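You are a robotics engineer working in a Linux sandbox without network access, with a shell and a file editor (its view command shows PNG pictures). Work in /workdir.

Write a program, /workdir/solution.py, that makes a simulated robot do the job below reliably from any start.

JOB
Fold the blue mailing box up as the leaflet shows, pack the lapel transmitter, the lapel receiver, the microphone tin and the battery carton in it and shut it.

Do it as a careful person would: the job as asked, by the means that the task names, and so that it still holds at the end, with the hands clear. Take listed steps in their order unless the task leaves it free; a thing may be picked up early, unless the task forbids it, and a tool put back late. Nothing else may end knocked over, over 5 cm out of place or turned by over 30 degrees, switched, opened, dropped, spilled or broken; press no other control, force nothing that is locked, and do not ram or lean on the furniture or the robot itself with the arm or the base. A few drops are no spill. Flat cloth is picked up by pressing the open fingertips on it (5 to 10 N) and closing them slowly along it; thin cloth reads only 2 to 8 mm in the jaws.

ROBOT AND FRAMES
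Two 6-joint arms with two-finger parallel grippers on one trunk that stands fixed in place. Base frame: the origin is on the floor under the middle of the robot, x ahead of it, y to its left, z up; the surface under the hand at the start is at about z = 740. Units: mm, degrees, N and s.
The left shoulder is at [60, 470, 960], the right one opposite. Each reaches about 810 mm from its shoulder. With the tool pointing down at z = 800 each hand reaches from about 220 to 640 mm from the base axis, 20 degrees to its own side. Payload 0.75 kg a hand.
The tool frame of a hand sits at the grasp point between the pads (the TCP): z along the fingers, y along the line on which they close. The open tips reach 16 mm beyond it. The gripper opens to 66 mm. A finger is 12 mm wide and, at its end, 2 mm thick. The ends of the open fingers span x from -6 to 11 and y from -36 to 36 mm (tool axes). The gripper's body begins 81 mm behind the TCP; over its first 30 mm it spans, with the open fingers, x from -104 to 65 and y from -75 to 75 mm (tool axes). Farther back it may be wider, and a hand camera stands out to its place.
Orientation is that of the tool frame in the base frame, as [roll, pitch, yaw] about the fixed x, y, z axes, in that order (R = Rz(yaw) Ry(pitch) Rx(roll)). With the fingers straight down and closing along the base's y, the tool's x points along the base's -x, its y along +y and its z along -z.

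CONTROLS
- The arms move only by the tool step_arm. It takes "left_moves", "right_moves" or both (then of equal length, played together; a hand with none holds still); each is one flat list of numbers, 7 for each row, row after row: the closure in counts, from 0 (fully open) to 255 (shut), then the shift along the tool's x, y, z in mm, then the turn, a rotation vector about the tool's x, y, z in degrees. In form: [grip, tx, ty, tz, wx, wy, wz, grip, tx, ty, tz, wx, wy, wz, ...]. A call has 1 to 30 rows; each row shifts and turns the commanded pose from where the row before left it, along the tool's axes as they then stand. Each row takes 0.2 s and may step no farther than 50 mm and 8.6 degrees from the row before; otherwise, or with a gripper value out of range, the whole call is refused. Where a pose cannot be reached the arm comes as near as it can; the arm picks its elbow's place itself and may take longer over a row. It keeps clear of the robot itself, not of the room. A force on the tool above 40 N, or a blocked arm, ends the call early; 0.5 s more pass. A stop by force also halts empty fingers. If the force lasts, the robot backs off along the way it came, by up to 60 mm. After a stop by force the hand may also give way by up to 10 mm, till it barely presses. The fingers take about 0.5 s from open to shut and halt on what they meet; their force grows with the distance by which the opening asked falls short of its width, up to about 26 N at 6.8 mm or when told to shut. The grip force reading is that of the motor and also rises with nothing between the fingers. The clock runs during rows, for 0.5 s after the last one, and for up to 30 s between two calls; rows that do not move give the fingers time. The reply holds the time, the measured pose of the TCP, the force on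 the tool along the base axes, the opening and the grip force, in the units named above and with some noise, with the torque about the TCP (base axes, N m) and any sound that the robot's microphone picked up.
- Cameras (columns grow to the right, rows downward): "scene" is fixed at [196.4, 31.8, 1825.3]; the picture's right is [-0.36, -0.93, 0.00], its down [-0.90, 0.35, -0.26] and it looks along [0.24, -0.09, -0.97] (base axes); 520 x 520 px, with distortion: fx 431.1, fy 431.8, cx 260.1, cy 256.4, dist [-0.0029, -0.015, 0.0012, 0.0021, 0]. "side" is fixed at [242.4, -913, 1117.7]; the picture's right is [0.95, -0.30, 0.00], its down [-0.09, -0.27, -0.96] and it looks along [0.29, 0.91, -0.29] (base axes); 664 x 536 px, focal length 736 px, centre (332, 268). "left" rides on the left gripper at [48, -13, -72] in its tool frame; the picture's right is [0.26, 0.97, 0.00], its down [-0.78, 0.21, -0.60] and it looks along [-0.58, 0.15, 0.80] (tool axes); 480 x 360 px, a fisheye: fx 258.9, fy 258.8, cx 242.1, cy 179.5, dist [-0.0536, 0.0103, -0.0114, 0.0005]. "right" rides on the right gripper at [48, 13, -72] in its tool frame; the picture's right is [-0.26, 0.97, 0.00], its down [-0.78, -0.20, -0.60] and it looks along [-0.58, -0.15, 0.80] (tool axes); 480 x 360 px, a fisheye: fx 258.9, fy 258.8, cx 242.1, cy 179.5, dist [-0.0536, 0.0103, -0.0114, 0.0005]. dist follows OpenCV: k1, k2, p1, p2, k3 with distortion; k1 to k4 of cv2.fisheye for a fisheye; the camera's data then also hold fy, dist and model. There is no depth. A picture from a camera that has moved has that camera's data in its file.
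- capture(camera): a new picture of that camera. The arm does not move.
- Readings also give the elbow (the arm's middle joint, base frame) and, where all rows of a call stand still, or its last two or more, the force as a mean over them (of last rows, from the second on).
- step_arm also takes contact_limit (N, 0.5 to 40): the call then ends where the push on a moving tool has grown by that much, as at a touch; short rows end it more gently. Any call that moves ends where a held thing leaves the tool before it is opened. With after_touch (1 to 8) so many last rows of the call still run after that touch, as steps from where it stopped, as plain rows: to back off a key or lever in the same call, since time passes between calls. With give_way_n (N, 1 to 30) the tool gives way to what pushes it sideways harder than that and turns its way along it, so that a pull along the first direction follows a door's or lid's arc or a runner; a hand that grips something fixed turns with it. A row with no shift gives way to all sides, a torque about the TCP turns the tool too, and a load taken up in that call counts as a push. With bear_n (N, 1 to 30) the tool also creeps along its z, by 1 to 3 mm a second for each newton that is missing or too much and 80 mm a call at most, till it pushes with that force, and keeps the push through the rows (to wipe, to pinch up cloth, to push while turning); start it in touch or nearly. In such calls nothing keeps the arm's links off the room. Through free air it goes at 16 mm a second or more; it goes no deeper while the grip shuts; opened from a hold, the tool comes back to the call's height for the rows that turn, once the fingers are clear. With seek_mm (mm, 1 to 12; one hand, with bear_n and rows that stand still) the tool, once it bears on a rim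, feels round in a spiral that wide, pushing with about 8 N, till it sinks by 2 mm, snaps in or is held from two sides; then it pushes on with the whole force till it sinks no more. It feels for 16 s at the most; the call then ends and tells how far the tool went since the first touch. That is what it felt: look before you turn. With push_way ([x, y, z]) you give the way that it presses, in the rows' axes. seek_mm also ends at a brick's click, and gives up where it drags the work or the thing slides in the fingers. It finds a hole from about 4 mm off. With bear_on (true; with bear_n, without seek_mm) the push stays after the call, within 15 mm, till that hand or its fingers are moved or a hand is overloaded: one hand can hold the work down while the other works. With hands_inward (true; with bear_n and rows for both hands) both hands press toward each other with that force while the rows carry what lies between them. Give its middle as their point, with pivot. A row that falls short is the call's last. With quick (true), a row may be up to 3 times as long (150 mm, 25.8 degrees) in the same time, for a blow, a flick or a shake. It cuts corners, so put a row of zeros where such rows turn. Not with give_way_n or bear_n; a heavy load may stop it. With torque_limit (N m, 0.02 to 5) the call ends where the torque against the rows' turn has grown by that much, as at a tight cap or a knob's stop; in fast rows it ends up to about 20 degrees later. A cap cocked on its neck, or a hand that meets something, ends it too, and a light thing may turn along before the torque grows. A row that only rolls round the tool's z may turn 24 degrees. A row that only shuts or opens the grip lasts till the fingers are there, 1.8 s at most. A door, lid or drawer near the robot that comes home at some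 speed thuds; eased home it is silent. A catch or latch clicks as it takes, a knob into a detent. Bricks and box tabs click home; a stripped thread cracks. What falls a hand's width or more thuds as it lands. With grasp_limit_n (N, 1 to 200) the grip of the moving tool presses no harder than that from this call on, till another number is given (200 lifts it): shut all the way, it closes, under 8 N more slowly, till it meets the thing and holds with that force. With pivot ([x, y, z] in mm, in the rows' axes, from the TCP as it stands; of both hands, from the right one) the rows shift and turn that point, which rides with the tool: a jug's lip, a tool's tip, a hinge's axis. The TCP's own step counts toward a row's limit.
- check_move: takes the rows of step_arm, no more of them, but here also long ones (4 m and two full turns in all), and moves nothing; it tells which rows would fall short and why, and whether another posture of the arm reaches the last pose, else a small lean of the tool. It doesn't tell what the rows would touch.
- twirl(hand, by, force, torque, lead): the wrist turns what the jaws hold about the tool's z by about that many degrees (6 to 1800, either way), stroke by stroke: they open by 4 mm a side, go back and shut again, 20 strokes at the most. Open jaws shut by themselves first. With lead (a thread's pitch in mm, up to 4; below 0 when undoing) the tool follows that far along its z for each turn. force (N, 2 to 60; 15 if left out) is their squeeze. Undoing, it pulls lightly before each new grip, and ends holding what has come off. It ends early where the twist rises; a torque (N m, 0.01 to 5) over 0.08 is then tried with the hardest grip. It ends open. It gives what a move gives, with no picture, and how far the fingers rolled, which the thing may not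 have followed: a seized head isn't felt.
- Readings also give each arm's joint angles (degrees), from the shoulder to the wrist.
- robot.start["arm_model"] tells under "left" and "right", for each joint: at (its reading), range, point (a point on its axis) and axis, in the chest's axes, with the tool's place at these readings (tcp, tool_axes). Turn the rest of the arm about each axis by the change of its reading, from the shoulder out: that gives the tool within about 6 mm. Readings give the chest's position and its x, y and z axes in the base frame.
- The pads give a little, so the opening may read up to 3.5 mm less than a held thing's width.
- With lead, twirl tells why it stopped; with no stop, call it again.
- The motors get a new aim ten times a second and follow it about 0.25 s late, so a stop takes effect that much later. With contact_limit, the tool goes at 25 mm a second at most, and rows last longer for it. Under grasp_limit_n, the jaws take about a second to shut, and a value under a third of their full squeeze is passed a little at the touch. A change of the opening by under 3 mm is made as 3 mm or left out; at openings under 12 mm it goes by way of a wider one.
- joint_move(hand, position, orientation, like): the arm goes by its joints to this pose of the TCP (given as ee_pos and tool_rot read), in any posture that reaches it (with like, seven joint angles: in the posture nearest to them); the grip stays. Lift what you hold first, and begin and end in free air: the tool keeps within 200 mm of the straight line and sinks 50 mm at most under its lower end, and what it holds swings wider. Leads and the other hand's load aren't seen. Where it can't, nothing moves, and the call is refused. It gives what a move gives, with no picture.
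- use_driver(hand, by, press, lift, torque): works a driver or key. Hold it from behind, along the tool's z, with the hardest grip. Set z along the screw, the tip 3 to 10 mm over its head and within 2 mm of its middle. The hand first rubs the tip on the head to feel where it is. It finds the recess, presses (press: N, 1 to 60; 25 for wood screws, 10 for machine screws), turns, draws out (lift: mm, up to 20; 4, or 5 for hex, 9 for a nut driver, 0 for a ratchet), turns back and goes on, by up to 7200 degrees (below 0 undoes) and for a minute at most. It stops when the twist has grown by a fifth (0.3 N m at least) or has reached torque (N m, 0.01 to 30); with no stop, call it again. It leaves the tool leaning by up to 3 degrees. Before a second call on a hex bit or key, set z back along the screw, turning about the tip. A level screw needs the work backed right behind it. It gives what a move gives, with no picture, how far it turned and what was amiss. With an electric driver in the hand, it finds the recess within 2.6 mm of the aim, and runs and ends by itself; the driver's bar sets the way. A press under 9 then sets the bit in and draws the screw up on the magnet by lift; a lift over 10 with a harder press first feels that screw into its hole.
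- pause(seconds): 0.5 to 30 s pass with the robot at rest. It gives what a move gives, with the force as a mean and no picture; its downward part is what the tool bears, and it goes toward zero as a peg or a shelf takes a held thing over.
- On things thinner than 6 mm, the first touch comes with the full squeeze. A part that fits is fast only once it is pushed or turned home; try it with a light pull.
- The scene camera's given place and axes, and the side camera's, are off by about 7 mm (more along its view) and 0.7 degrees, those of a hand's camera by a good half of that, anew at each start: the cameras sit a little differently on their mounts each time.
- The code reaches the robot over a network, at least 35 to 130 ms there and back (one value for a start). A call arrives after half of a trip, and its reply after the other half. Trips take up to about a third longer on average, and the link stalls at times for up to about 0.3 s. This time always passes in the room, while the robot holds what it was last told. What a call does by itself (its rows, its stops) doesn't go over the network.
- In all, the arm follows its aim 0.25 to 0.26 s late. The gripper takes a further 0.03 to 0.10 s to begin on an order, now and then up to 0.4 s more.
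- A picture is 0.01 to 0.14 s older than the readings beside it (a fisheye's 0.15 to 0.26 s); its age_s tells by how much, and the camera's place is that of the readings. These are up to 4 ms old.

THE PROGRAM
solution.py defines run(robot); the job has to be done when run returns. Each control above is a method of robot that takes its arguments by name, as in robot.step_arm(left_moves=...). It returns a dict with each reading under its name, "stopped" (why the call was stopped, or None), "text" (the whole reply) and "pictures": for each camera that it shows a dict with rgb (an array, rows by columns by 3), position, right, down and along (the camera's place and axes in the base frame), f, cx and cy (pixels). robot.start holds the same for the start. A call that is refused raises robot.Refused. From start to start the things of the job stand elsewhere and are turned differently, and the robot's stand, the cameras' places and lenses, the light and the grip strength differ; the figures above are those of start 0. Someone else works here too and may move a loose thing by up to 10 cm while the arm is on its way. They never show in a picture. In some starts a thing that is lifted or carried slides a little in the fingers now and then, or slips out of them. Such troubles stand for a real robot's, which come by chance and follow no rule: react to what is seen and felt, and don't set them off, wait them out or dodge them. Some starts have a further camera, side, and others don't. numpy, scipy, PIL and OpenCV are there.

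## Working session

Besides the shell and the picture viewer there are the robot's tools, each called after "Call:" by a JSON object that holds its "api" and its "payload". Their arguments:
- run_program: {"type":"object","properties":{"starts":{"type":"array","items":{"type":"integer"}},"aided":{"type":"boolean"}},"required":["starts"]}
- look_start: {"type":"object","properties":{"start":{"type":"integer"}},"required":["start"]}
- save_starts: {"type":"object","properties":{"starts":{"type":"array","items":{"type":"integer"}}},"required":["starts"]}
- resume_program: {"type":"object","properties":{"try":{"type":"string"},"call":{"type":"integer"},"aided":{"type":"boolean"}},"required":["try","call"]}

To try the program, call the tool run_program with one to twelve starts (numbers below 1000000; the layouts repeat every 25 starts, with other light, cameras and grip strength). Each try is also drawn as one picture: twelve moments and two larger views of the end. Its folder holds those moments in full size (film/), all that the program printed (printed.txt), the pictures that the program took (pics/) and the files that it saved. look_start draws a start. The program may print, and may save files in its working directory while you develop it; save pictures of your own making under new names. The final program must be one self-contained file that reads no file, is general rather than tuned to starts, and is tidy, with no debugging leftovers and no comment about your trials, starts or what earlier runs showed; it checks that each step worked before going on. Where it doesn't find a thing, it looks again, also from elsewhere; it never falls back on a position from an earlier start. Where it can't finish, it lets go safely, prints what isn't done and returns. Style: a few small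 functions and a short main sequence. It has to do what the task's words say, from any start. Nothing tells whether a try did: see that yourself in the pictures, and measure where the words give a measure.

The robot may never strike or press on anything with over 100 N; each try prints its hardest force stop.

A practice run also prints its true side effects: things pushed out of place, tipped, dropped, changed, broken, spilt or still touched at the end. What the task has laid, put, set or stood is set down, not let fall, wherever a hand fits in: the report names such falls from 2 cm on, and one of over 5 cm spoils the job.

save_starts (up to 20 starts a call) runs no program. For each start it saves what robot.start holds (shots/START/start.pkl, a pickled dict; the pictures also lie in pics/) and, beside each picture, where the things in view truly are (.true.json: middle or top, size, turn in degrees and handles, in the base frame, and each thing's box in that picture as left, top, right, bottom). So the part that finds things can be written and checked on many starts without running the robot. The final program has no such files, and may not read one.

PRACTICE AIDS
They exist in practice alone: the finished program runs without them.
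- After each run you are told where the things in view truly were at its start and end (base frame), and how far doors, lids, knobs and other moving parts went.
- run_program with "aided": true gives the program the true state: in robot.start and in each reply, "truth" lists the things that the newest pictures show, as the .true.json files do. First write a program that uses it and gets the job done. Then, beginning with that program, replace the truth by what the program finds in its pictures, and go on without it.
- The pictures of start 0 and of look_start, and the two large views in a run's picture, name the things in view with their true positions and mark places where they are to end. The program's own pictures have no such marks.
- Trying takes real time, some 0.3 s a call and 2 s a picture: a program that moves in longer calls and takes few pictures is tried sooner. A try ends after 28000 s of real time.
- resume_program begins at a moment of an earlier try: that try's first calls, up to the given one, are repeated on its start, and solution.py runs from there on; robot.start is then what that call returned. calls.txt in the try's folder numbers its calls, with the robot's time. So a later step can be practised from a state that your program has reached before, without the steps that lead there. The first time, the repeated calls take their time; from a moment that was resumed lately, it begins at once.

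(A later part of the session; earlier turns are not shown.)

```bash
cd /workdir; wc -l dev/p[0-9]*.py; cat dev/p0_core.py dev/p1_move.py
```

```text
  275 dev/p0_core.py
  238 dev/p1_move.py
  251 dev/p2_see.py
   61 dev/p3_calib.py
  198 dev/p4_items.py
  393 dev/p5_fold.py
   88 dev/p6_shut.py
   44 dev/p7_main.py
 1548 total
"""Folds the blue mailing box, packs the four parts of the microphone set in it and shuts it."""
import re
from contextlib import suppress
from itertools import product

import cv2
import numpy as np
from scipy.spatial.transform import Rotation

TABLE = 740.0
HANDS = ('left', 'right')
SIDE = {'left': 1, 'right': -1}
UP = np.array([0.0, 0.0, 1.0])


class Trouble(Exception):
    """A step did not go as it should."""


# ---------------------------------------------------------------- geometry

def unit(v):
    v = np.asarray(v, float)
    return v / np.linalg.norm(v)


def rot(axis, degrees):
    return cv2.Rodrigues(unit(axis) * np.radians(degrees))[0]


def frame(position=(0, 0, 0), axes=None):
    T = np.eye(4)
    T[:3, 3] = position
    if axes is not None:
        T[:3, :3] = axes
    return T


def inverse(T):
    return frame(-T[:3, :3].T @ T[:3, 3], T[:3, :3].T)


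def apply(T, points):
    return np.asarray(points, float) @ T[:3, :3].T + T[:3, 3]


def turn_about(point, axis, degrees):
    R = rot(axis, degrees)
    return frame(point - R @ np.asarray(point, float), R)


def twist(v):
    """The frame of a shift (mm) and a rotation vector (degrees)."""
    return frame(v[:3], cv2.Rodrigues(np.radians(v[3:6]))[0])


def untwist(T):
    return np.r_[T[:3, 3], np.degrees(Rotation.from_matrix(T[:3, :3]).as_rotvec())]


def blend(A, B, share):
    return A @ twist(untwist(inverse(A) @ B) * share)


def flat_pose(x, y, yaw):
    return frame((x, y, TABLE), rot(UP, yaw))


def heading_of(v):
    return np.degrees(np.arctan2(v[1], v[0]))


def wrap(degrees):
    return (degrees + 180) % 360 - 180


def tool_axes(heading, slope, roll=0.0):
    """Fingers pointing towards a compass heading and down by a slope; at roll 0
    they close level, with the camera below and the bracket above them."""
    level = np.array([[0, 0, 1.0], [0, 1, 0], [-1, 0, 0]])
    return rot(UP, heading) @ rot((0, 1, 0), slope) @ level @ rot(UP, roll)


def aim(along, closing):
    """Tool axes with the fingers along one direction, closing as nearly as can be along another."""
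    z = unit(along)
    y = unit(closing - z * np.dot(closing, z))
    return np.c_[np.cross(y, z), y, z]


def cos_sin(degrees):
    return np.cos(np.radians(degrees)), np.sin(np.radians(degrees))


# ---------------------------------------------------------------- cameras

def camera_pose(pic):
    u, _, vt = np.linalg.svd(np.array([pic['right'], pic['down'], pic['along']], float).T)
    return frame(pic['position'], u @ vt)


def project(pic, camera, points):
    c = apply(inverse(camera), points)
    d = pic.get('dist')
    if pic.get('model') == 'fisheye':
        r = np.hypot(c[..., 0], c[..., 1]) + 1e-9
        t = np.minimum(np.arctan2(r, c[..., 2]), 1.35)
        q = t * t
        s = t * (1 + q * (d[0] + q * (d[1] + q * (d[2] + q * d[3])))) / r
        x, y = c[..., 0] * s, c[..., 1] * s
    else:
        z = np.maximum(c[..., 2], 1.0)
        x, y = c[..., 0] / z, c[..., 1] / z
        if d is not None:
            q = np.minimum(x * x + y * y, 1.5)
            k = 1 + q * (d[0] + q * (d[1] + q * d[4]))
            x, y = (x * k + 2 * d[2] * x * y + d[3] * (q + 2 * x * x),
                    y * k + d[2] * (q + 2 * y * y) + 2 * d[3] * x * y)
    return np.stack([pic['f'] * x + pic['cx'], pic.get('fy', pic['f']) * y + pic['cy']], -1)


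def cast(points, eye, z):
    """Where points seem to lie on the level plane at height z, to an eye above them."""
    return (eye + (points - eye) * (eye[2] - z) / np.maximum(eye[2] - points[:, 2:], 1.0))[:, :2]


# ---------------------------------------------------------------- kinematics

UPPER_ARM, FOREARM, WRIST_TO_TCP = np.hypot(300, 60), 300.0, 199.7
ELBOW_SET = np.degrees(np.arctan2(60, 300))


def links(hand, q):
    """Frames of the six joints and of the tool, at these joint readings."""
    s = SIDE[hand]
    steps = (((60, 470 * s, 960), UP, -s * q[0]), ((0, 0, 0), (0, 1, 0), q[1]),
             ((60, 0, 300), (0, 1, 0), q[2] - 90), ((200, 0, 0), (1, 0, 0), -s * q[3]),
             ((100, 0, 0), (0, 1, 0), q[4]), ((WRIST_TO_TCP, 0, 0), (1, 0, 0), -s * q[5]))
    T, out = np.eye(4), []
    for shift, axis, angle in steps:
        T = T @ frame(shift, rot(axis, angle))
        out.append(T)
    return out + [T @ frame(axes=tool_axes(0, 0))]


def joints_for(hand, T, near=None):
    """Joint angles (elbow up; the wrist as near as can be to a posture) for a tool pose,
    and the reach to spare in mm."""
    s = SIDE[hand]
    w = T[:3, 3] - WRIST_TO_TCP * T[:3, 2] - (60, 470 * s, 960)
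    heading, out, span = heading_of(w), np.hypot(w[0], w[1]), np.linalg.norm(w)
    spare = UPPER_ARM + FOREARM - span
    at_shoulder = np.degrees(np.arccos(np.clip((UPPER_ARM**2 + span**2 - FOREARM**2) / (2 * UPPER_ARM * span), -1, 1)))
    at_elbow = np.degrees(np.arccos(np.clip((UPPER_ARM**2 + FOREARM**2 - span**2) / (2 * UPPER_ARM * FOREARM), -1, 1)))
    lean = 90 - np.degrees(np.arctan2(w[2], out)) - at_shoulder - ELBOW_SET
    bend = 180 - at_elbow + ELBOW_SET
    M = (rot(UP, heading) @ rot((0, 1, 0), lean + bend - 90)).T @ T[:3, :3] @ tool_axes(0, 0).T
    pitch = np.degrees(np.arccos(np.clip(M[0, 0], -1, 1)))
    roll = np.degrees(np.arctan2(M[1, 0], -M[2, 0]))
    spin = np.degrees(np.arctan2(M[0, 1], M[0, 2]))
    if abs(wrap(-s * roll - (0 if near is None else near[3]))) > (120 if near is None else 90):
        roll, pitch, spin = wrap(roll + 180), -pitch, wrap(spin + 180)
    return np.array([-s * heading, lean, bend, -s * roll, pitch, -s * spin]), spare


def bearing(hand, point):
    """The heading from a hand's shoulder to a point."""
    return heading_of(point[:2] - np.array([60, 470 * SIDE[hand]]))


def block(x, y, z, spacing=12.0):
    """Points on the surface of a block with these spans."""
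    axes = [np.linspace(a, b, max(2, int(abs(b - a) / spacing) + 2)) for a, b in (x, y, z)]
    grid = np.stack(np.meshgrid(*axes, indexing='ij'), -1).reshape(-1, 3)
    return grid[np.any((grid == grid.min(0)) | (grid == grid.max(0)), axis=1)]


FINGER_PROFILE = np.array([[15, -1, 8, 1.2], [0, -6, 11, 7], [-25, -12, 15, 16], [-42, -15, 21, 23],
                           [-50, -16, 24, 26], [-81, -18, 23, 26]], float)


def finger_points():
    """The surface of the finger on the +y side, shut: its section at each z is given by FINGER_PROFILE."""
    points = []
    for z in np.r_[15:-50:-4, -50:-82:-8]:
        x0, x1, thick = (np.interp(-z, -FINGER_PROFILE[:, 0], FINGER_PROFILE[:, k]) for k in (1, 2, 3))
        points.append(block((x0, x1), (0, thick), (z, z), 7.0))
    return np.unique(np.concatenate(points), axis=0)


FINGER = finger_points()
BODY = np.concatenate([block((-22, 24), (-68, 68), (-81, -97)), block((-30, 24), (-32, 32), (-97, -200), 18),
                       block((36, 62), (-24, 24), (-62, -90)), block((-104, -30), (-23, 23), (-84, -135), 15)])


def hand_points(width):
    return np.concatenate([FINGER + (0, width / 2, 0), (FINGER + (0, width / 2, 0)) * (1, -1, 1), BODY])


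def arm_balls(hand, q):
    """Centres of balls (some 40 mm in radius) that fill the arm from the shoulder to the wrist."""
    frames = links(hand, q)
    shoulder, elbow, wrist = (frames[k][:3, 3] for k in (1, 2, 4))
    return np.concatenate([np.linspace(shoulder, elbow, 8), np.linspace(elbow, wrist, 9), [apply(frames[5], (-150, 0, 0))]])


# ---------------------------------------------------------------- the box

CARD = 2.6
HALF_W, HALF_D, WALL = 101.5, 81.5, 53.0


def rectangle(x0, x1, y0, y1):
    return [(x0, y0), (x1, y0), (x1, y1), (x0, y1)]


def symmetric(half):
    return half + [(-x, y) for x, y in reversed(half)]


def blank_panels():
    """Each panel: its parent, a point and the axis of its crease, and its outline on the flat blank.
    The box's x runs along the front wall and its y towards the lid."""
    panels = {
        'base': (None, None, None, rectangle(-HALF_W, HALF_W, -HALF_D, HALF_D)),
        'front': ('base', (0, -81.5), (-1, 0), rectangle(-100.5, 100.5, -134.7, -81.5)),
        'rim': ('front', (0, -134.7), (-1, 0), rectangle(-98.5, 98.5, -141.5, -134.7)),
        'inner': ('rim', (0, -141.5), (-1, 0), symmetric(
            [(98, -141.5), (95, -192.6), (73, -192.6), (72, -195.5), (40, -195.5), (39, -192.6)])),
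        'back': ('base', (0, 81.5), (1, 0), rectangle(-100.5, 100.5, 81.5, 134.5)),
        'lid': ('back', (0, 134.5), (1, 0), rectangle(-96, 96, 134.5, 287.5)),
        'flap': ('lid', (0, 287.5), (1, 0), symmetric([(92, 287.5), (80, 332)]))}
    wing = [(96, 138.5), (110, 146.5), (122, 159), (141, 190.5), (141, 263), (96, 280)]
    ear = [(103.5, 78.5), (152.7, 78.5), (152.7, 119), (142.5, 137.5), (103.5, 137.5)]
    for s, mark in ((1, '+'), (-1, '-')):
        panels['side' + mark] = ('base', (s * HALF_W, 0), (0, -s), rectangle(s * HALF_W, s * 154.5, -78.5, 78.5))
        panels['wing' + mark] = ('lid', (s * 96, 0), (0, -s), [(s * x, y) for x, y in wing])
        for e, end in ((1, 'back'), (-1, 'front')):
            panels[end + ' ear' + mark] = ('side' + mark, (0, e * 78.5), (e, 0), [(s * x, e * y) for x, y in ear])
    return panels


PANELS = blank_panels()


def panel_frames(folds):
    """Where each panel of the blank gets to with the creases folded by these angles."""
    out = {}
    for name, (parent, point, axis, _) in PANELS.items():
        out[name] = np.eye(4) if parent is None else out[parent] @ turn_about(
            np.r_[point, CARD / 2], np.r_[axis, 0], folds.get(name, 0.0))
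    return out


class Box:
    """What is known of the box. Its frame has x away from the robot and y towards
    the lid, so it is a mirrored frame where the lid lies to the right."""

    def __init__(self, place, mirror):
        self.place, self.mirror, self.folds = np.array(place, float), mirror, {}
        self.lid_hand, self.front_hand = HANDS[::mirror]

    def pose(self, place=None):
        return flat_pose(*(self.place if place is None else place)) @ np.diag([1, self.mirror, 1, 1])

    def mark(self, point, axes, tip, push=(0, 0, 0), width=None):
        """Puts a point of the tool (tip) at a point of the box."""
        B = self.pose()
        R = B[:3, :3] @ axes
        return Mark(frame(apply(B, point) - R @ np.asarray(tip, float), R * (1, self.mirror, 1)), B[:3, :3] @ push, width)

    def outlines(self, eye, folds, place=None):
        """The panels as they cover the table, to an eye."""
        return [cast(apply(self.pose(place) @ T, [(x, y, CARD) for x, y in PANELS[name][3]]), eye, TABLE)
                for name, T in panel_frames(folds).items()]


# ---------------------------------------------------------------- motion

LINK_MASSES = ((1, 0.79, (20, 0, 210)), (2, 0.32, (105, 0, 0)), (3, 0.41, (50, 0, 0)),
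               (4, 0.115, (46, 0, 10)), (5, 0.85, (75, 0, 20)))


def joint_axes(hand, frames):
    s = -SIDE[hand]
    return np.array([T[:3, :3] @ a for T, a in zip(
        frames, ((0, 0, s), (0, 1, 0), (0, 1, 0), (s, 0, 0), (0, 1, 0), (s, 0, 0)))])


def weight_torques(hand, q):
    frames = links(hand, q)
    axes, out = joint_axes(hand, frames), np.zeros(6)
    for link, mass, centre in LINK_MASSES:
        arms = (apply(frames[link], centre) - np.array([T[:3, 3] for T in frames[:link + 1]])) / 1000
        out[:link + 1] += np.sum(axes[:link + 1] * np.cross(arms, (0, 0, -9.81 * mass)), axis=1)
    return out


def force_torques(hand, q, force):
    frames = links(hand, q)
    arms = (frames[-1][:3, 3] - np.array([T[:3, 3] for T in frames[:6]])) / 1000
    return np.sum(joint_axes(hand, frames) * np.cross(arms, force), axis=1)


def correction(hand, q, errors):
    """From where a tool is read to where it is, given the joints' offsets and the shoulder's shift."""
    return frame(errors[6:9]) @ links(hand, q + errors[:6])[-1] @ inverse(links(hand, q)[-1])


OPEN = 66.0
SAG = np.array([0, 0.155, 0.07, 0.2, 0.22, 0])
GIVE = np.array([0.5, 0.33, 0.25, 0.8, 0.6, 0])
DRAG = np.array([0.32, 0.16, 0.37, 0.18, 0.09, 0.38])
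DRAG_BY_LOAD = np.array([0, 0.067, 0.017, 0.06, 0.03, 0])


class Arm:
    """One arm: its calibration, the pose it was told and the pose that is meant by it."""

    def __init__(self, hand, start):
        self.hand, self.errors = hand, np.zeros(9)
        self.width = OPEN
        self.restart(start)

    def restart(self, reply):
        self.posture = self.strained = self.angles(reply) + self.errors[:6]
        self.meant, self.push, self.way = self.pose(reply), np.zeros(3), np.zeros(6)
        self.go_slack(reply)

    def go_slack(self, reply):
        """After a stop, the robot aims the arm so that it stays where it is."""
        q = self.angles(reply)
        self.told, self.lost = links(self.hand, q - SAG * weight_torques(self.hand, q))[-1], True

    def angles(self, reply):
        return np.delete(reply[self.hand + '_joint angles'], 2)

    def reading(self, reply):
        axes = Rotation.from_euler('xyz', reply[self.hand + '_tool_rot'], degrees=True).as_matrix()
        return frame(reply[self.hand + '_ee_pos'], axes)

    def pose(self, reply):
        return correction(self.hand, self.angles(reply), self.errors) @ self.reading(reply)

    def joints(self, T, near=None):
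        return joints_for(self.hand, frame(-self.errors[6:9]) @ T, near)[0]

    def tool(self, q):
        return frame(self.errors[6:9]) @ links(self.hand, q)[-1]

    def order_for(self, T, push):
        """The pose to tell the arm so that, with its errors, sag and friction, it truly
        gets to T and pushes there with that force."""
        q = self.joints(T, self.posture)
        weight, effort = weight_torques(self.hand, q), force_torques(self.hand, q, push)
        strained = q + GIVE * effort
        self.way = np.clip(self.way + wrap(strained - self.strained) / 0.15, -1, 1)
        self.meant, self.posture, self.strained, self.push = T, q, strained, push
        lead = self.way * (DRAG + DRAG_BY_LOAD * np.abs(weight - effort)) - SAG * weight
        return links(self.hand, strained - self.errors[:6] + lead)[-1]


class Mark:
    """A point of a hand's path: the tool's pose, its push there and the opening (None: as before)."""

    def __init__(self, pose, push=(0, 0, 0), width=None):
        self.pose, self.push, self.width = pose, np.asarray(push, float), width

    def shifted(self, shift):
        return Mark(frame(shift) @ self.pose, width=self.width)


class Arms:
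    """Both arms: turns paths of true poses into rows."""

    def __init__(self, robot):
        self.robot, self.last = robot, robot.start
        self.arm = {h: Arm(h, robot.start) for h in HANDS}
        self.camera_errors = {'left': np.zeros(15), 'right': np.zeros(15), 'scene': np.zeros(6)}
        self.surveys, self.wood, self.clicks, self.holder = [], {}, 0, None

    def pose(self, hand):
        return self.arm[hand].pose(self.last)

    def here(self, hand):
        arm = self.arm[hand]
        return Mark(arm.meant, arm.push, arm.width)

    def lag(self, hand):
        """From where a hand is meant to be to where it is."""
        return (self.pose(hand) - self.arm[hand].meant)[:3, 3]

    def width(self, hand):
        return self.last[hand + '_width']

    def wait(self, seconds):
        self.last = self.robot.pause(seconds=seconds)

    def send(self, orders, **options):
        """Plays one call's worth of orders. Gives the reason if it was stopped."""
        moves = {}
        for h, steps in orders.items():
            arm, rows = self.arm[h], []
            for T, width in steps:
                rows += [np.clip(255 * (1 - width / OPEN), 0, 255), *untwist(inverse(arm.told) @ T)]
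                arm.told = T
            moves[h + '_moves'] = [float(v) for v in rows]
        self.last = self.robot.step_arm(**moves, **options)
        self.clicks += self.last.get('heard', '').count('click')
        if self.last['stopped']:
            for arm in self.arm.values():
                arm.go_slack(self.last)
        return self.last['stopped'] or ('a pose was out of reach' if 'hand out of reach' in self.last['text'] else None)

    def play(self, orders, step=48, patience=4, **options):
        """Plays lists of orders. Both arms go slack at a stop, which also comes when a panel slips from
        between the fingers or snaps. So they ease back to their orders and go on, unless it recurs."""
        standing = {h: (arm.told, arm.width) for h, arm in self.arm.items()}
        orders = self.within_row_limits(orders, step)
        while any(orders.values()):
            stop, done = self.send({h: o[:30] for h, o in orders.items()}, **options), 30
            if stop:
                patience -= 1 if 'left the tool' in stop else 3
                if patience < 0 or not self.last['stopped']:
                    for h in HANDS if self.last['stopped'] else orders:
                        self.arm[h].restart(self.last)
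                    raise Trouble(stop)
                done = int((re.findall(r'row (\d+)', stop) or [30])[0])
                self.play({h: orders[h][:done][-1:] if h in orders else [standing[h]] for h in HANDS}, 12, patience)
            orders = {h: o[done:] for h, o in orders.items()}

    def find_aim(self, hand):
        """After a move that was cut short, the arm's aim isn't known: this tells it a new one outright."""
        arm = self.arm[hand]
        arm.told, arm.lost = arm.order_for(arm.meant, np.zeros(3)), False
        self.last = self.robot.joint_move(
            hand=hand, position=arm.told[:3, 3].tolist(), like=self.last[hand + '_joint angles'],
            orientation=Rotation.from_matrix(arm.told[:3, :3]).as_euler('xyz', degrees=True).tolist())

    def move(self, paths, step=20.0, turn=6.0, rest=0, **options):
        """Moves the hands through their lists of marks, together."""
        paths = {h: [p] if isinstance(p, Mark) else p for h, p in paths.items()}
        orders = {h: [] for h in paths}
        for i in range(max(len(p) for p in paths.values())):
            legs = {h: (self.here(h), p[min(i, len(p) - 1)]) for h, p in paths.items()}
            n = max(rows_between(a, b, step, turn) for a, b in legs.values())
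            for h, (a, b) in legs.items():
                self.arm[h].width = a.width if b.width is None else b.width
                for t in np.arange(1, n + 1) / n:
                    order = self.arm[h].order_for(blend(a.pose, b.pose, t), a.push + (b.push - a.push) * t)
                    orders[h].append((order, a.width + (self.arm[h].width - a.width) * t))
        self.play({h: o + o[-1:] * rest for h, o in orders.items()}, **options)

    def insist(self, hand, most):
        """Pushes harder, up to a force, where the hand has been held back from its mark."""
        here = self.here(hand)
        push = here.push - 0.55 * self.lag(hand)
        self.move({hand: Mark(here.pose, push * min(1.0, most / np.linalg.norm(push)))}, rest=2)

    def travel(self, goals, clear=TABLE + 110, **options):
        """A long move by the joints, with the TCP kept above a height on the way."""
        paths = {}
        for h, goal in goals.items():
            arm = self.arm[h]
            ends = [frame((0, 0, max(0, clear - T[2, 3]))) @ T for T in (arm.meant, goal.pose)]
            a, b = arm.joints(ends[0], arm.posture), arm.joints(ends[1])
            way = [arm.tool(a + (b - a) * t) for t in np.linspace(0, 1, 9)]
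            paths[h] = [Mark(frame((0, 0, max(0, clear - T[2, 3]))) @ T, width=goal.width if i else None)
                        for i, T in enumerate(way)] + [goal]
        self.move(paths, step=40, turn=8, **options)

    def within_row_limits(self, orders, step):
        out = {h: [(self.arm[h].told, None)] for h in orders}
        for steps in zip(*orders.values()):
            legs = {h: (out[h][-1][0], T, width) for h, (T, width) in zip(orders, steps)}
            n = max(rows_between(Mark(a), Mark(b), step, 8.3) for a, b, _ in legs.values())
            for h, (a, b, width) in legs.items():
                out[h] += [(blend(a, b, k / n), width) for k in range(1, n + 1)]
        return {h: o[1:] for h, o in out.items()}


def rows_between(a, b, step, turn):
    gap = untwist(inverse(a.pose) @ b.pose)
    return int(max(np.linalg.norm(gap[:3]) / step, np.linalg.norm(gap[3:]) / turn, np.linalg.norm(b.push - a.push) / 6)) + 1


PARKED = {h: Mark(frame((250, 460 * SIDE[h], 950), tool_axes(0, 90))) for h in HANDS}


def park(arms, *hands):
    moving = {h: PARKED[h] for h in hands or HANDS if not np.allclose(arms.arm[h].meant, PARKED[h].pose, atol=0.01)}
    if moving:
        arms.travel(moving)
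    for h in moving:
        if arms.arm[h].lost:
            arms.find_aim(h)
            arms.move({h: PARKED[h]})


def let_go(arms, hand, height=70):
    here = arms.here(hand)
    arms.move({hand: [here.shifted((0, 0, 0)), here.shifted((0, 0, height))]}, step=15)


def retreat(arms):
    """Eases the hands off whatever they touch and parks them, last the one that holds the box down."""
    for hand in sorted(HANDS, key=lambda h: h == arms.holder):
        for _ in range(3):
            with suppress(Trouble, arms.robot.Refused):
                loose = Mark(arms.pose(hand), width=min(OPEN, arms.width(hand) + 16 * (arms.width(hand) > 1.5)))
                arms.move({hand: [loose] * 3 + [loose.shifted(max(0, TABLE + 130 - loose.pose[2, 3]) * UP)]}, step=10, grasp_limit_n=200)
                park(arms, hand)
                break
```

```bash
cd /workdir; cat dev/p4_items.py dev/p7_main.py
```

```text
# ---------------------------------------------------------------- the things to pack

class Item:
    """A thing to pack: its size, the shares of the colours that mark it, and its berth (offset from
    the middle of the box's inside and heading of its length). Its place is x, y and the heading of its length."""

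    def __init__(self, name, length, width, colours, berth):
        self.name, self.length, self.width, self.colours, self.berth = name, length, width, colours, berth
        self.round, self.place = length == width, None

    def outline(self, heading, lean):
        """The outline around its middle, seen with its top displaced against its foot by lean."""
        turns = np.linspace(0, 2 * np.pi, 24)
        corners = np.c_[np.cos(turns), np.sin(turns)] if self.round else np.array(rectangle(-1, 1, -1, 1))
        face = corners * (self.length / 2, self.width / 2) @ rot(UP, heading)[:2, :2].T
        return cv2.convexHull(np.float32(np.r_[face - lean / 2, face + lean / 2]))[:, 0]


ITEM_HEIGHT = 19.0


def microphone_set():
    return [Item('lapel transmitter', 64, 46, {'black': 0.25, 'green': 0.06}, (45, -25, 0)),
            Item('lapel receiver', 64, 46, {'grey': 0.35, 'green': 0.06}, (-40, -25, 0)),
            Item('microphone tin', 49, 49, {'red': 0.45}, (42, 35, -90)),
            Item('battery carton', 54, 31, {'yellow': 0.3}, (-40, 30, 0))]


def match_item(view, item, headings, lean):
    """The best place for a blob of the item's shape and colours with free ground around it, and its score."""
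    found, middle = [], np.zeros(2)
    for heading in [0] if item.round else headings:
        outline = [item.outline(heading, lean)]
        body, gap, ring = (view.draw(outline, margin, middle) for margin in (0, 2, 10))

        def share(colour):
            return summed(view.colour[colour], body) / body.sum()
        clutter = view.colour['thing'] + 0.5 * (1 - view.colour['seen'])
        scores = share('thing') - (summed(clutter, ring) - summed(clutter, gap)) / (ring.sum() - gap.sum())
        for colour, least in item.colours.items():
            scores *= np.clip(share(colour) / least, 0.7 * (colour == 'green'), 1)
        score, place = view.peak(scores)
        found.append((score, *place, heading))
    return max(found)[0], np.array(max(found)[1:])


def spot_item(pic, item, centre=(480, 0), span=(640, 1400)):
    """Looks for an item in a picture, and notes its place if it is there."""
    z = TABLE + ITEM_HEIGHT / 2
    _, place = match_item(TopView(pic, centre, span, 3.0, z), item, range(0, 180, 15), np.zeros(2))
    view = TopView(pic, place, (130, 130), 1.0, z)
    lean = (place[:2] - view.eye[:2]) * ITEM_HEIGHT / (view.eye[2] - z)
    score, place = match_item(view, item, place[2] + np.arange(-21, 22, 3), lean)
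    if item.round:
        place[2] = bearing('left' if place[1] > 0 else 'right', place)
    if score > 0.55:
        item.place = place
    return score > 0.55


def find_item(arms, item):
    """Looks for an item with the scene camera, and failing that with each hand's, from place to place."""
    park(arms)
    if spot_item(look(arms), item):
        return
    for x, y in ((250, 460), (390, 430), (510, 400), (270, 170), (410, 170)):
        for hand in HANDS:
            arms.travel({hand: Mark(frame((x, y * SIDE[hand], 950), tool_axes(0, 85)), width=OPEN)}, rest=2)
            found = spot_item(look(arms, hand), item)
            park(arms, hand)
            if found:
                return
    raise Trouble('the %s is nowhere to be seen' % item.name)


STEEP = 80
HOVER = frame((0, 0, -110))


def grip_pose(hand, place, slope, skew=0):
    """The tool's pose for an item at a place, with the fingers closing across its width."""
    outward = bearing(hand, place)
    axes = tool_axes(outward + wrap(2 * (place[2] - outward)) / 2 + skew, slope)
    return frame(np.r_[place[:2], TABLE + 12] - axes @ (3.5, 0, 9), axes)


def awkwardness(hand, T):
    """How near a grip comes to the end of the arm's reach, to the robot's stand and to the things at the back."""
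    (q, spare), (over, spare_over) = joints_for(hand, T), joints_for(hand, T @ HOVER)
    body = apply(T, BODY)
    if min(spare, spare_over) < 20 or q[1] > 66 or over[4] > 108 or abs(q[3] - over[3]) > 25 or abs(q[5]) > 155:
        return np.inf
    if np.any((body[:, 0] < 195) & (body[:, 2] < 850)):
        return np.inf
    return 3 * max(0, q[1] - 58) + max(0, body[:, 0].max() - max(620, T[0, 3] + 40))


def plan_grip(item):
    """The hand, slope and skew for the steepest and squarest grip that comes easily."""
    cost, *way = min((abs(STEEP - slope) + abs(skew) + awkwardness(hand, grip_pose(hand, item.place, slope, skew))
                      - 0.05 * SIDE[hand] * item.place[1], hand, slope, skew)
                     for hand in HANDS for slope in range(50, 111, 10) for skew in (0, 12, -12, 24, -24))
    if cost == np.inf:
        raise Trouble('the %s is out of reach' % item.name)
    return way


def hover_over(arms, item):
    """Brings a hand over the item, and follows it with that hand's camera if it has been moved."""
    for _ in range(3):
        hand, slope, skew = plan_grip(item)
        park(arms, *(h for h in HANDS if h != hand))
        expected = grip_pose(hand, item.place, slope, skew)
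        arms.travel({hand: Mark(expected @ HOVER, width=OPEN)}, rest=2)
        if not spot_item(look(arms, hand), item, item.place, (330, 330)):
            break
        T = grip_pose(hand, item.place, slope, skew)
        if np.abs(untwist(inverse(expected) @ T)).max() < 15:
            return hand, slope, T
    raise Trouble('the %s is not where it was seen' % item.name)


def check_held(arms, hand, item):
    if not 12 < arms.width(hand) < item.width + 8:
        raise Trouble('the %s is not in the fingers' % item.name)


def set_down(arms, hand, T):
    """Lowers what the hand holds until it stands, opens a little and rises."""
    arms.move({hand: [Mark(frame(6 * UP) @ T), Mark(T, -2 * UP)]}, step=14, rest=2)
    arms.move({hand: Mark(T, width=min(OPEN, arms.width(hand) + 11))}, rest=2, grasp_limit_n=200)
    arms.move({hand: Mark(T @ HOVER)}, step=20, rest=2)


def carry(arms, item, goal, height, floor=0.0, gap=20):
    """Takes an item to a goal, no higher than need be, and sees that it stands there."""
    hand, slope, start = hover_over(arms, item)
    end = frame(floor * UP) @ grip_pose(hand, goal, slope)
    arms.move({hand: [Mark(start @ frame((0, 0, -back)), width=min(OPEN, item.width + gap)) for back in (70, 25, 0)]}, step=14, rest=1)
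    if arms.lag(hand)[2] > 7:
        raise Trouble('a finger has come down on the %s' % item.name)
    arms.move({hand: Mark(start, width=0)}, rest=6, grasp_limit_n=20)
    check_held(arms, hand, item)
    try:
        arms.travel({hand: Mark(frame(height * UP) @ end)}, clear=start[2, 3] + height, rest=1)
        check_held(arms, hand, item)
    except Trouble:
        if arms.width(hand) > 12:
            arms.travel({hand: Mark(frame(height * UP) @ start)}, clear=start[2, 3] + height)
            set_down(arms, hand, start)
        raise
    set_down(arms, hand, end)
    arms.move({hand: Mark(end @ HOVER, width=OPEN)}, rest=2)
    if not spot_item(look(arms, hand), item, goal, (200, 200)) or np.linalg.norm(item.place[:2] - goal[:2]) > 20:
        raise Trouble('the %s is not where it was put' % item.name)


def in_the_way(item, box):
    """Whether an item lies where the box is worked on, or where the grip for packing it doesn't come easily."""
    x, y, _ = item.place
    return (x < 650 and -385 < y * box.mirror < 410) or plan_grip(item)[1] != STEEP


def set_aside(arms, item, items):
    """Moves an item to a free spot at its end of the table: the flatter the grip, the farther out."""
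    hand, slope, _ = plan_grip(item)
    others = [other.place[:2] for other in items if other is not item and other.place is not None]

    def cost(spot):
        crowding = sum(max(0, 100 - np.linalg.norm(spot - other)) for other in others)
        return 20 * crowding + np.linalg.norm(spot - item.place[:2]) + 3 * abs(spot[0] - np.interp(slope, (60, 80), (530, 390)))
    spot = min((np.array([x, y * SIDE[hand]]) for x in range(330, 531, 10) for y in (440, 470)), key=cost)
    carry(arms, item, np.r_[spot, bearing(hand, spot)], 32)


def clear_away(arms, box, item, items):
    find_item(arms, item)
    if in_the_way(item, box):
        set_aside(arms, item, items)
    park(arms)


def inside(box, item):
    x, y, _ = apply(inverse(box.pose()), np.r_[item.place[:2], TABLE])
    return abs(x) < 80 and abs(y) < 55


def pack(arms, box, item, items):
    find_item(arms, item)
    locate(arms, box)
    if plan_grip(item)[1] != STEEP:
        set_aside(arms, item, items)
    x, y, heading = item.berth
    berth = np.r_[apply(flat_pose(*box.place), (x, y + 3 * box.mirror, 0))[:2], heading + box.place[2]]
    carry(arms, item, berth, 68, floor=CARD - 1, gap=12 if inside(box, item) else 20)
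    park(arms)


# ---------------------------------------------------------------- the job

def attempt(arms, step, *arguments):
    """Runs a step, and after any trouble gets the hands clear and tries it again."""
    for tries_left in (2, 1, 0):
        try:
            return step(arms, *arguments)
        except (Trouble, arms.robot.Refused) as trouble:
            retreat(arms)
            if not tries_left:
                raise Trouble(trouble)


def survey_work_place(arms, box):
    bring(arms, box, 390, -80)
    survey(arms, box)


def plan(box, items):
    """The steps of the job: what each is for, the function that does it, and its arguments."""
    return ([('survey the blank', survey, box)] +
            [('make room for folding', clear_away, box, item, items) for item in items] +
            [('survey the work place', survey_work_place, box)] +
            [('raise the sides', raise_side, box, s) for s in (1, -1)] +
            [('turn the ears in', turn_ears, box, e) for e in (-1, 1)] +
            [('roll the front wall in', roll_front, box), ('lock its tabs', lock_front, box)] +
            [('fold the back wall up', raise_back, box)] +
            [("fold the lid's wings", raise_wing, box, s) for s in (1, -1)] +
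            [("fold the lid's flap", raise_flap, box), ('set the box ready for packing', bring, box, *PACKING_PLACE)] +
            [('pack the ' + item.name, pack, box, item, items) for item in items] +
            [('shut the lid', shut, box)])


def run(robot):
    arms, steps = Arms(robot), [('the whole job',)]
    try:
        steps = plan(attempt(arms, find_blank), microphone_set())
        while steps:
            attempt(arms, *steps[0][1:])
            steps.pop(0)
    except Trouble as trouble:
        print('Stopped: %s. Not done: %s.' % (trouble, ', '.join(dict.fromkeys(step[0] for step in steps))))
```

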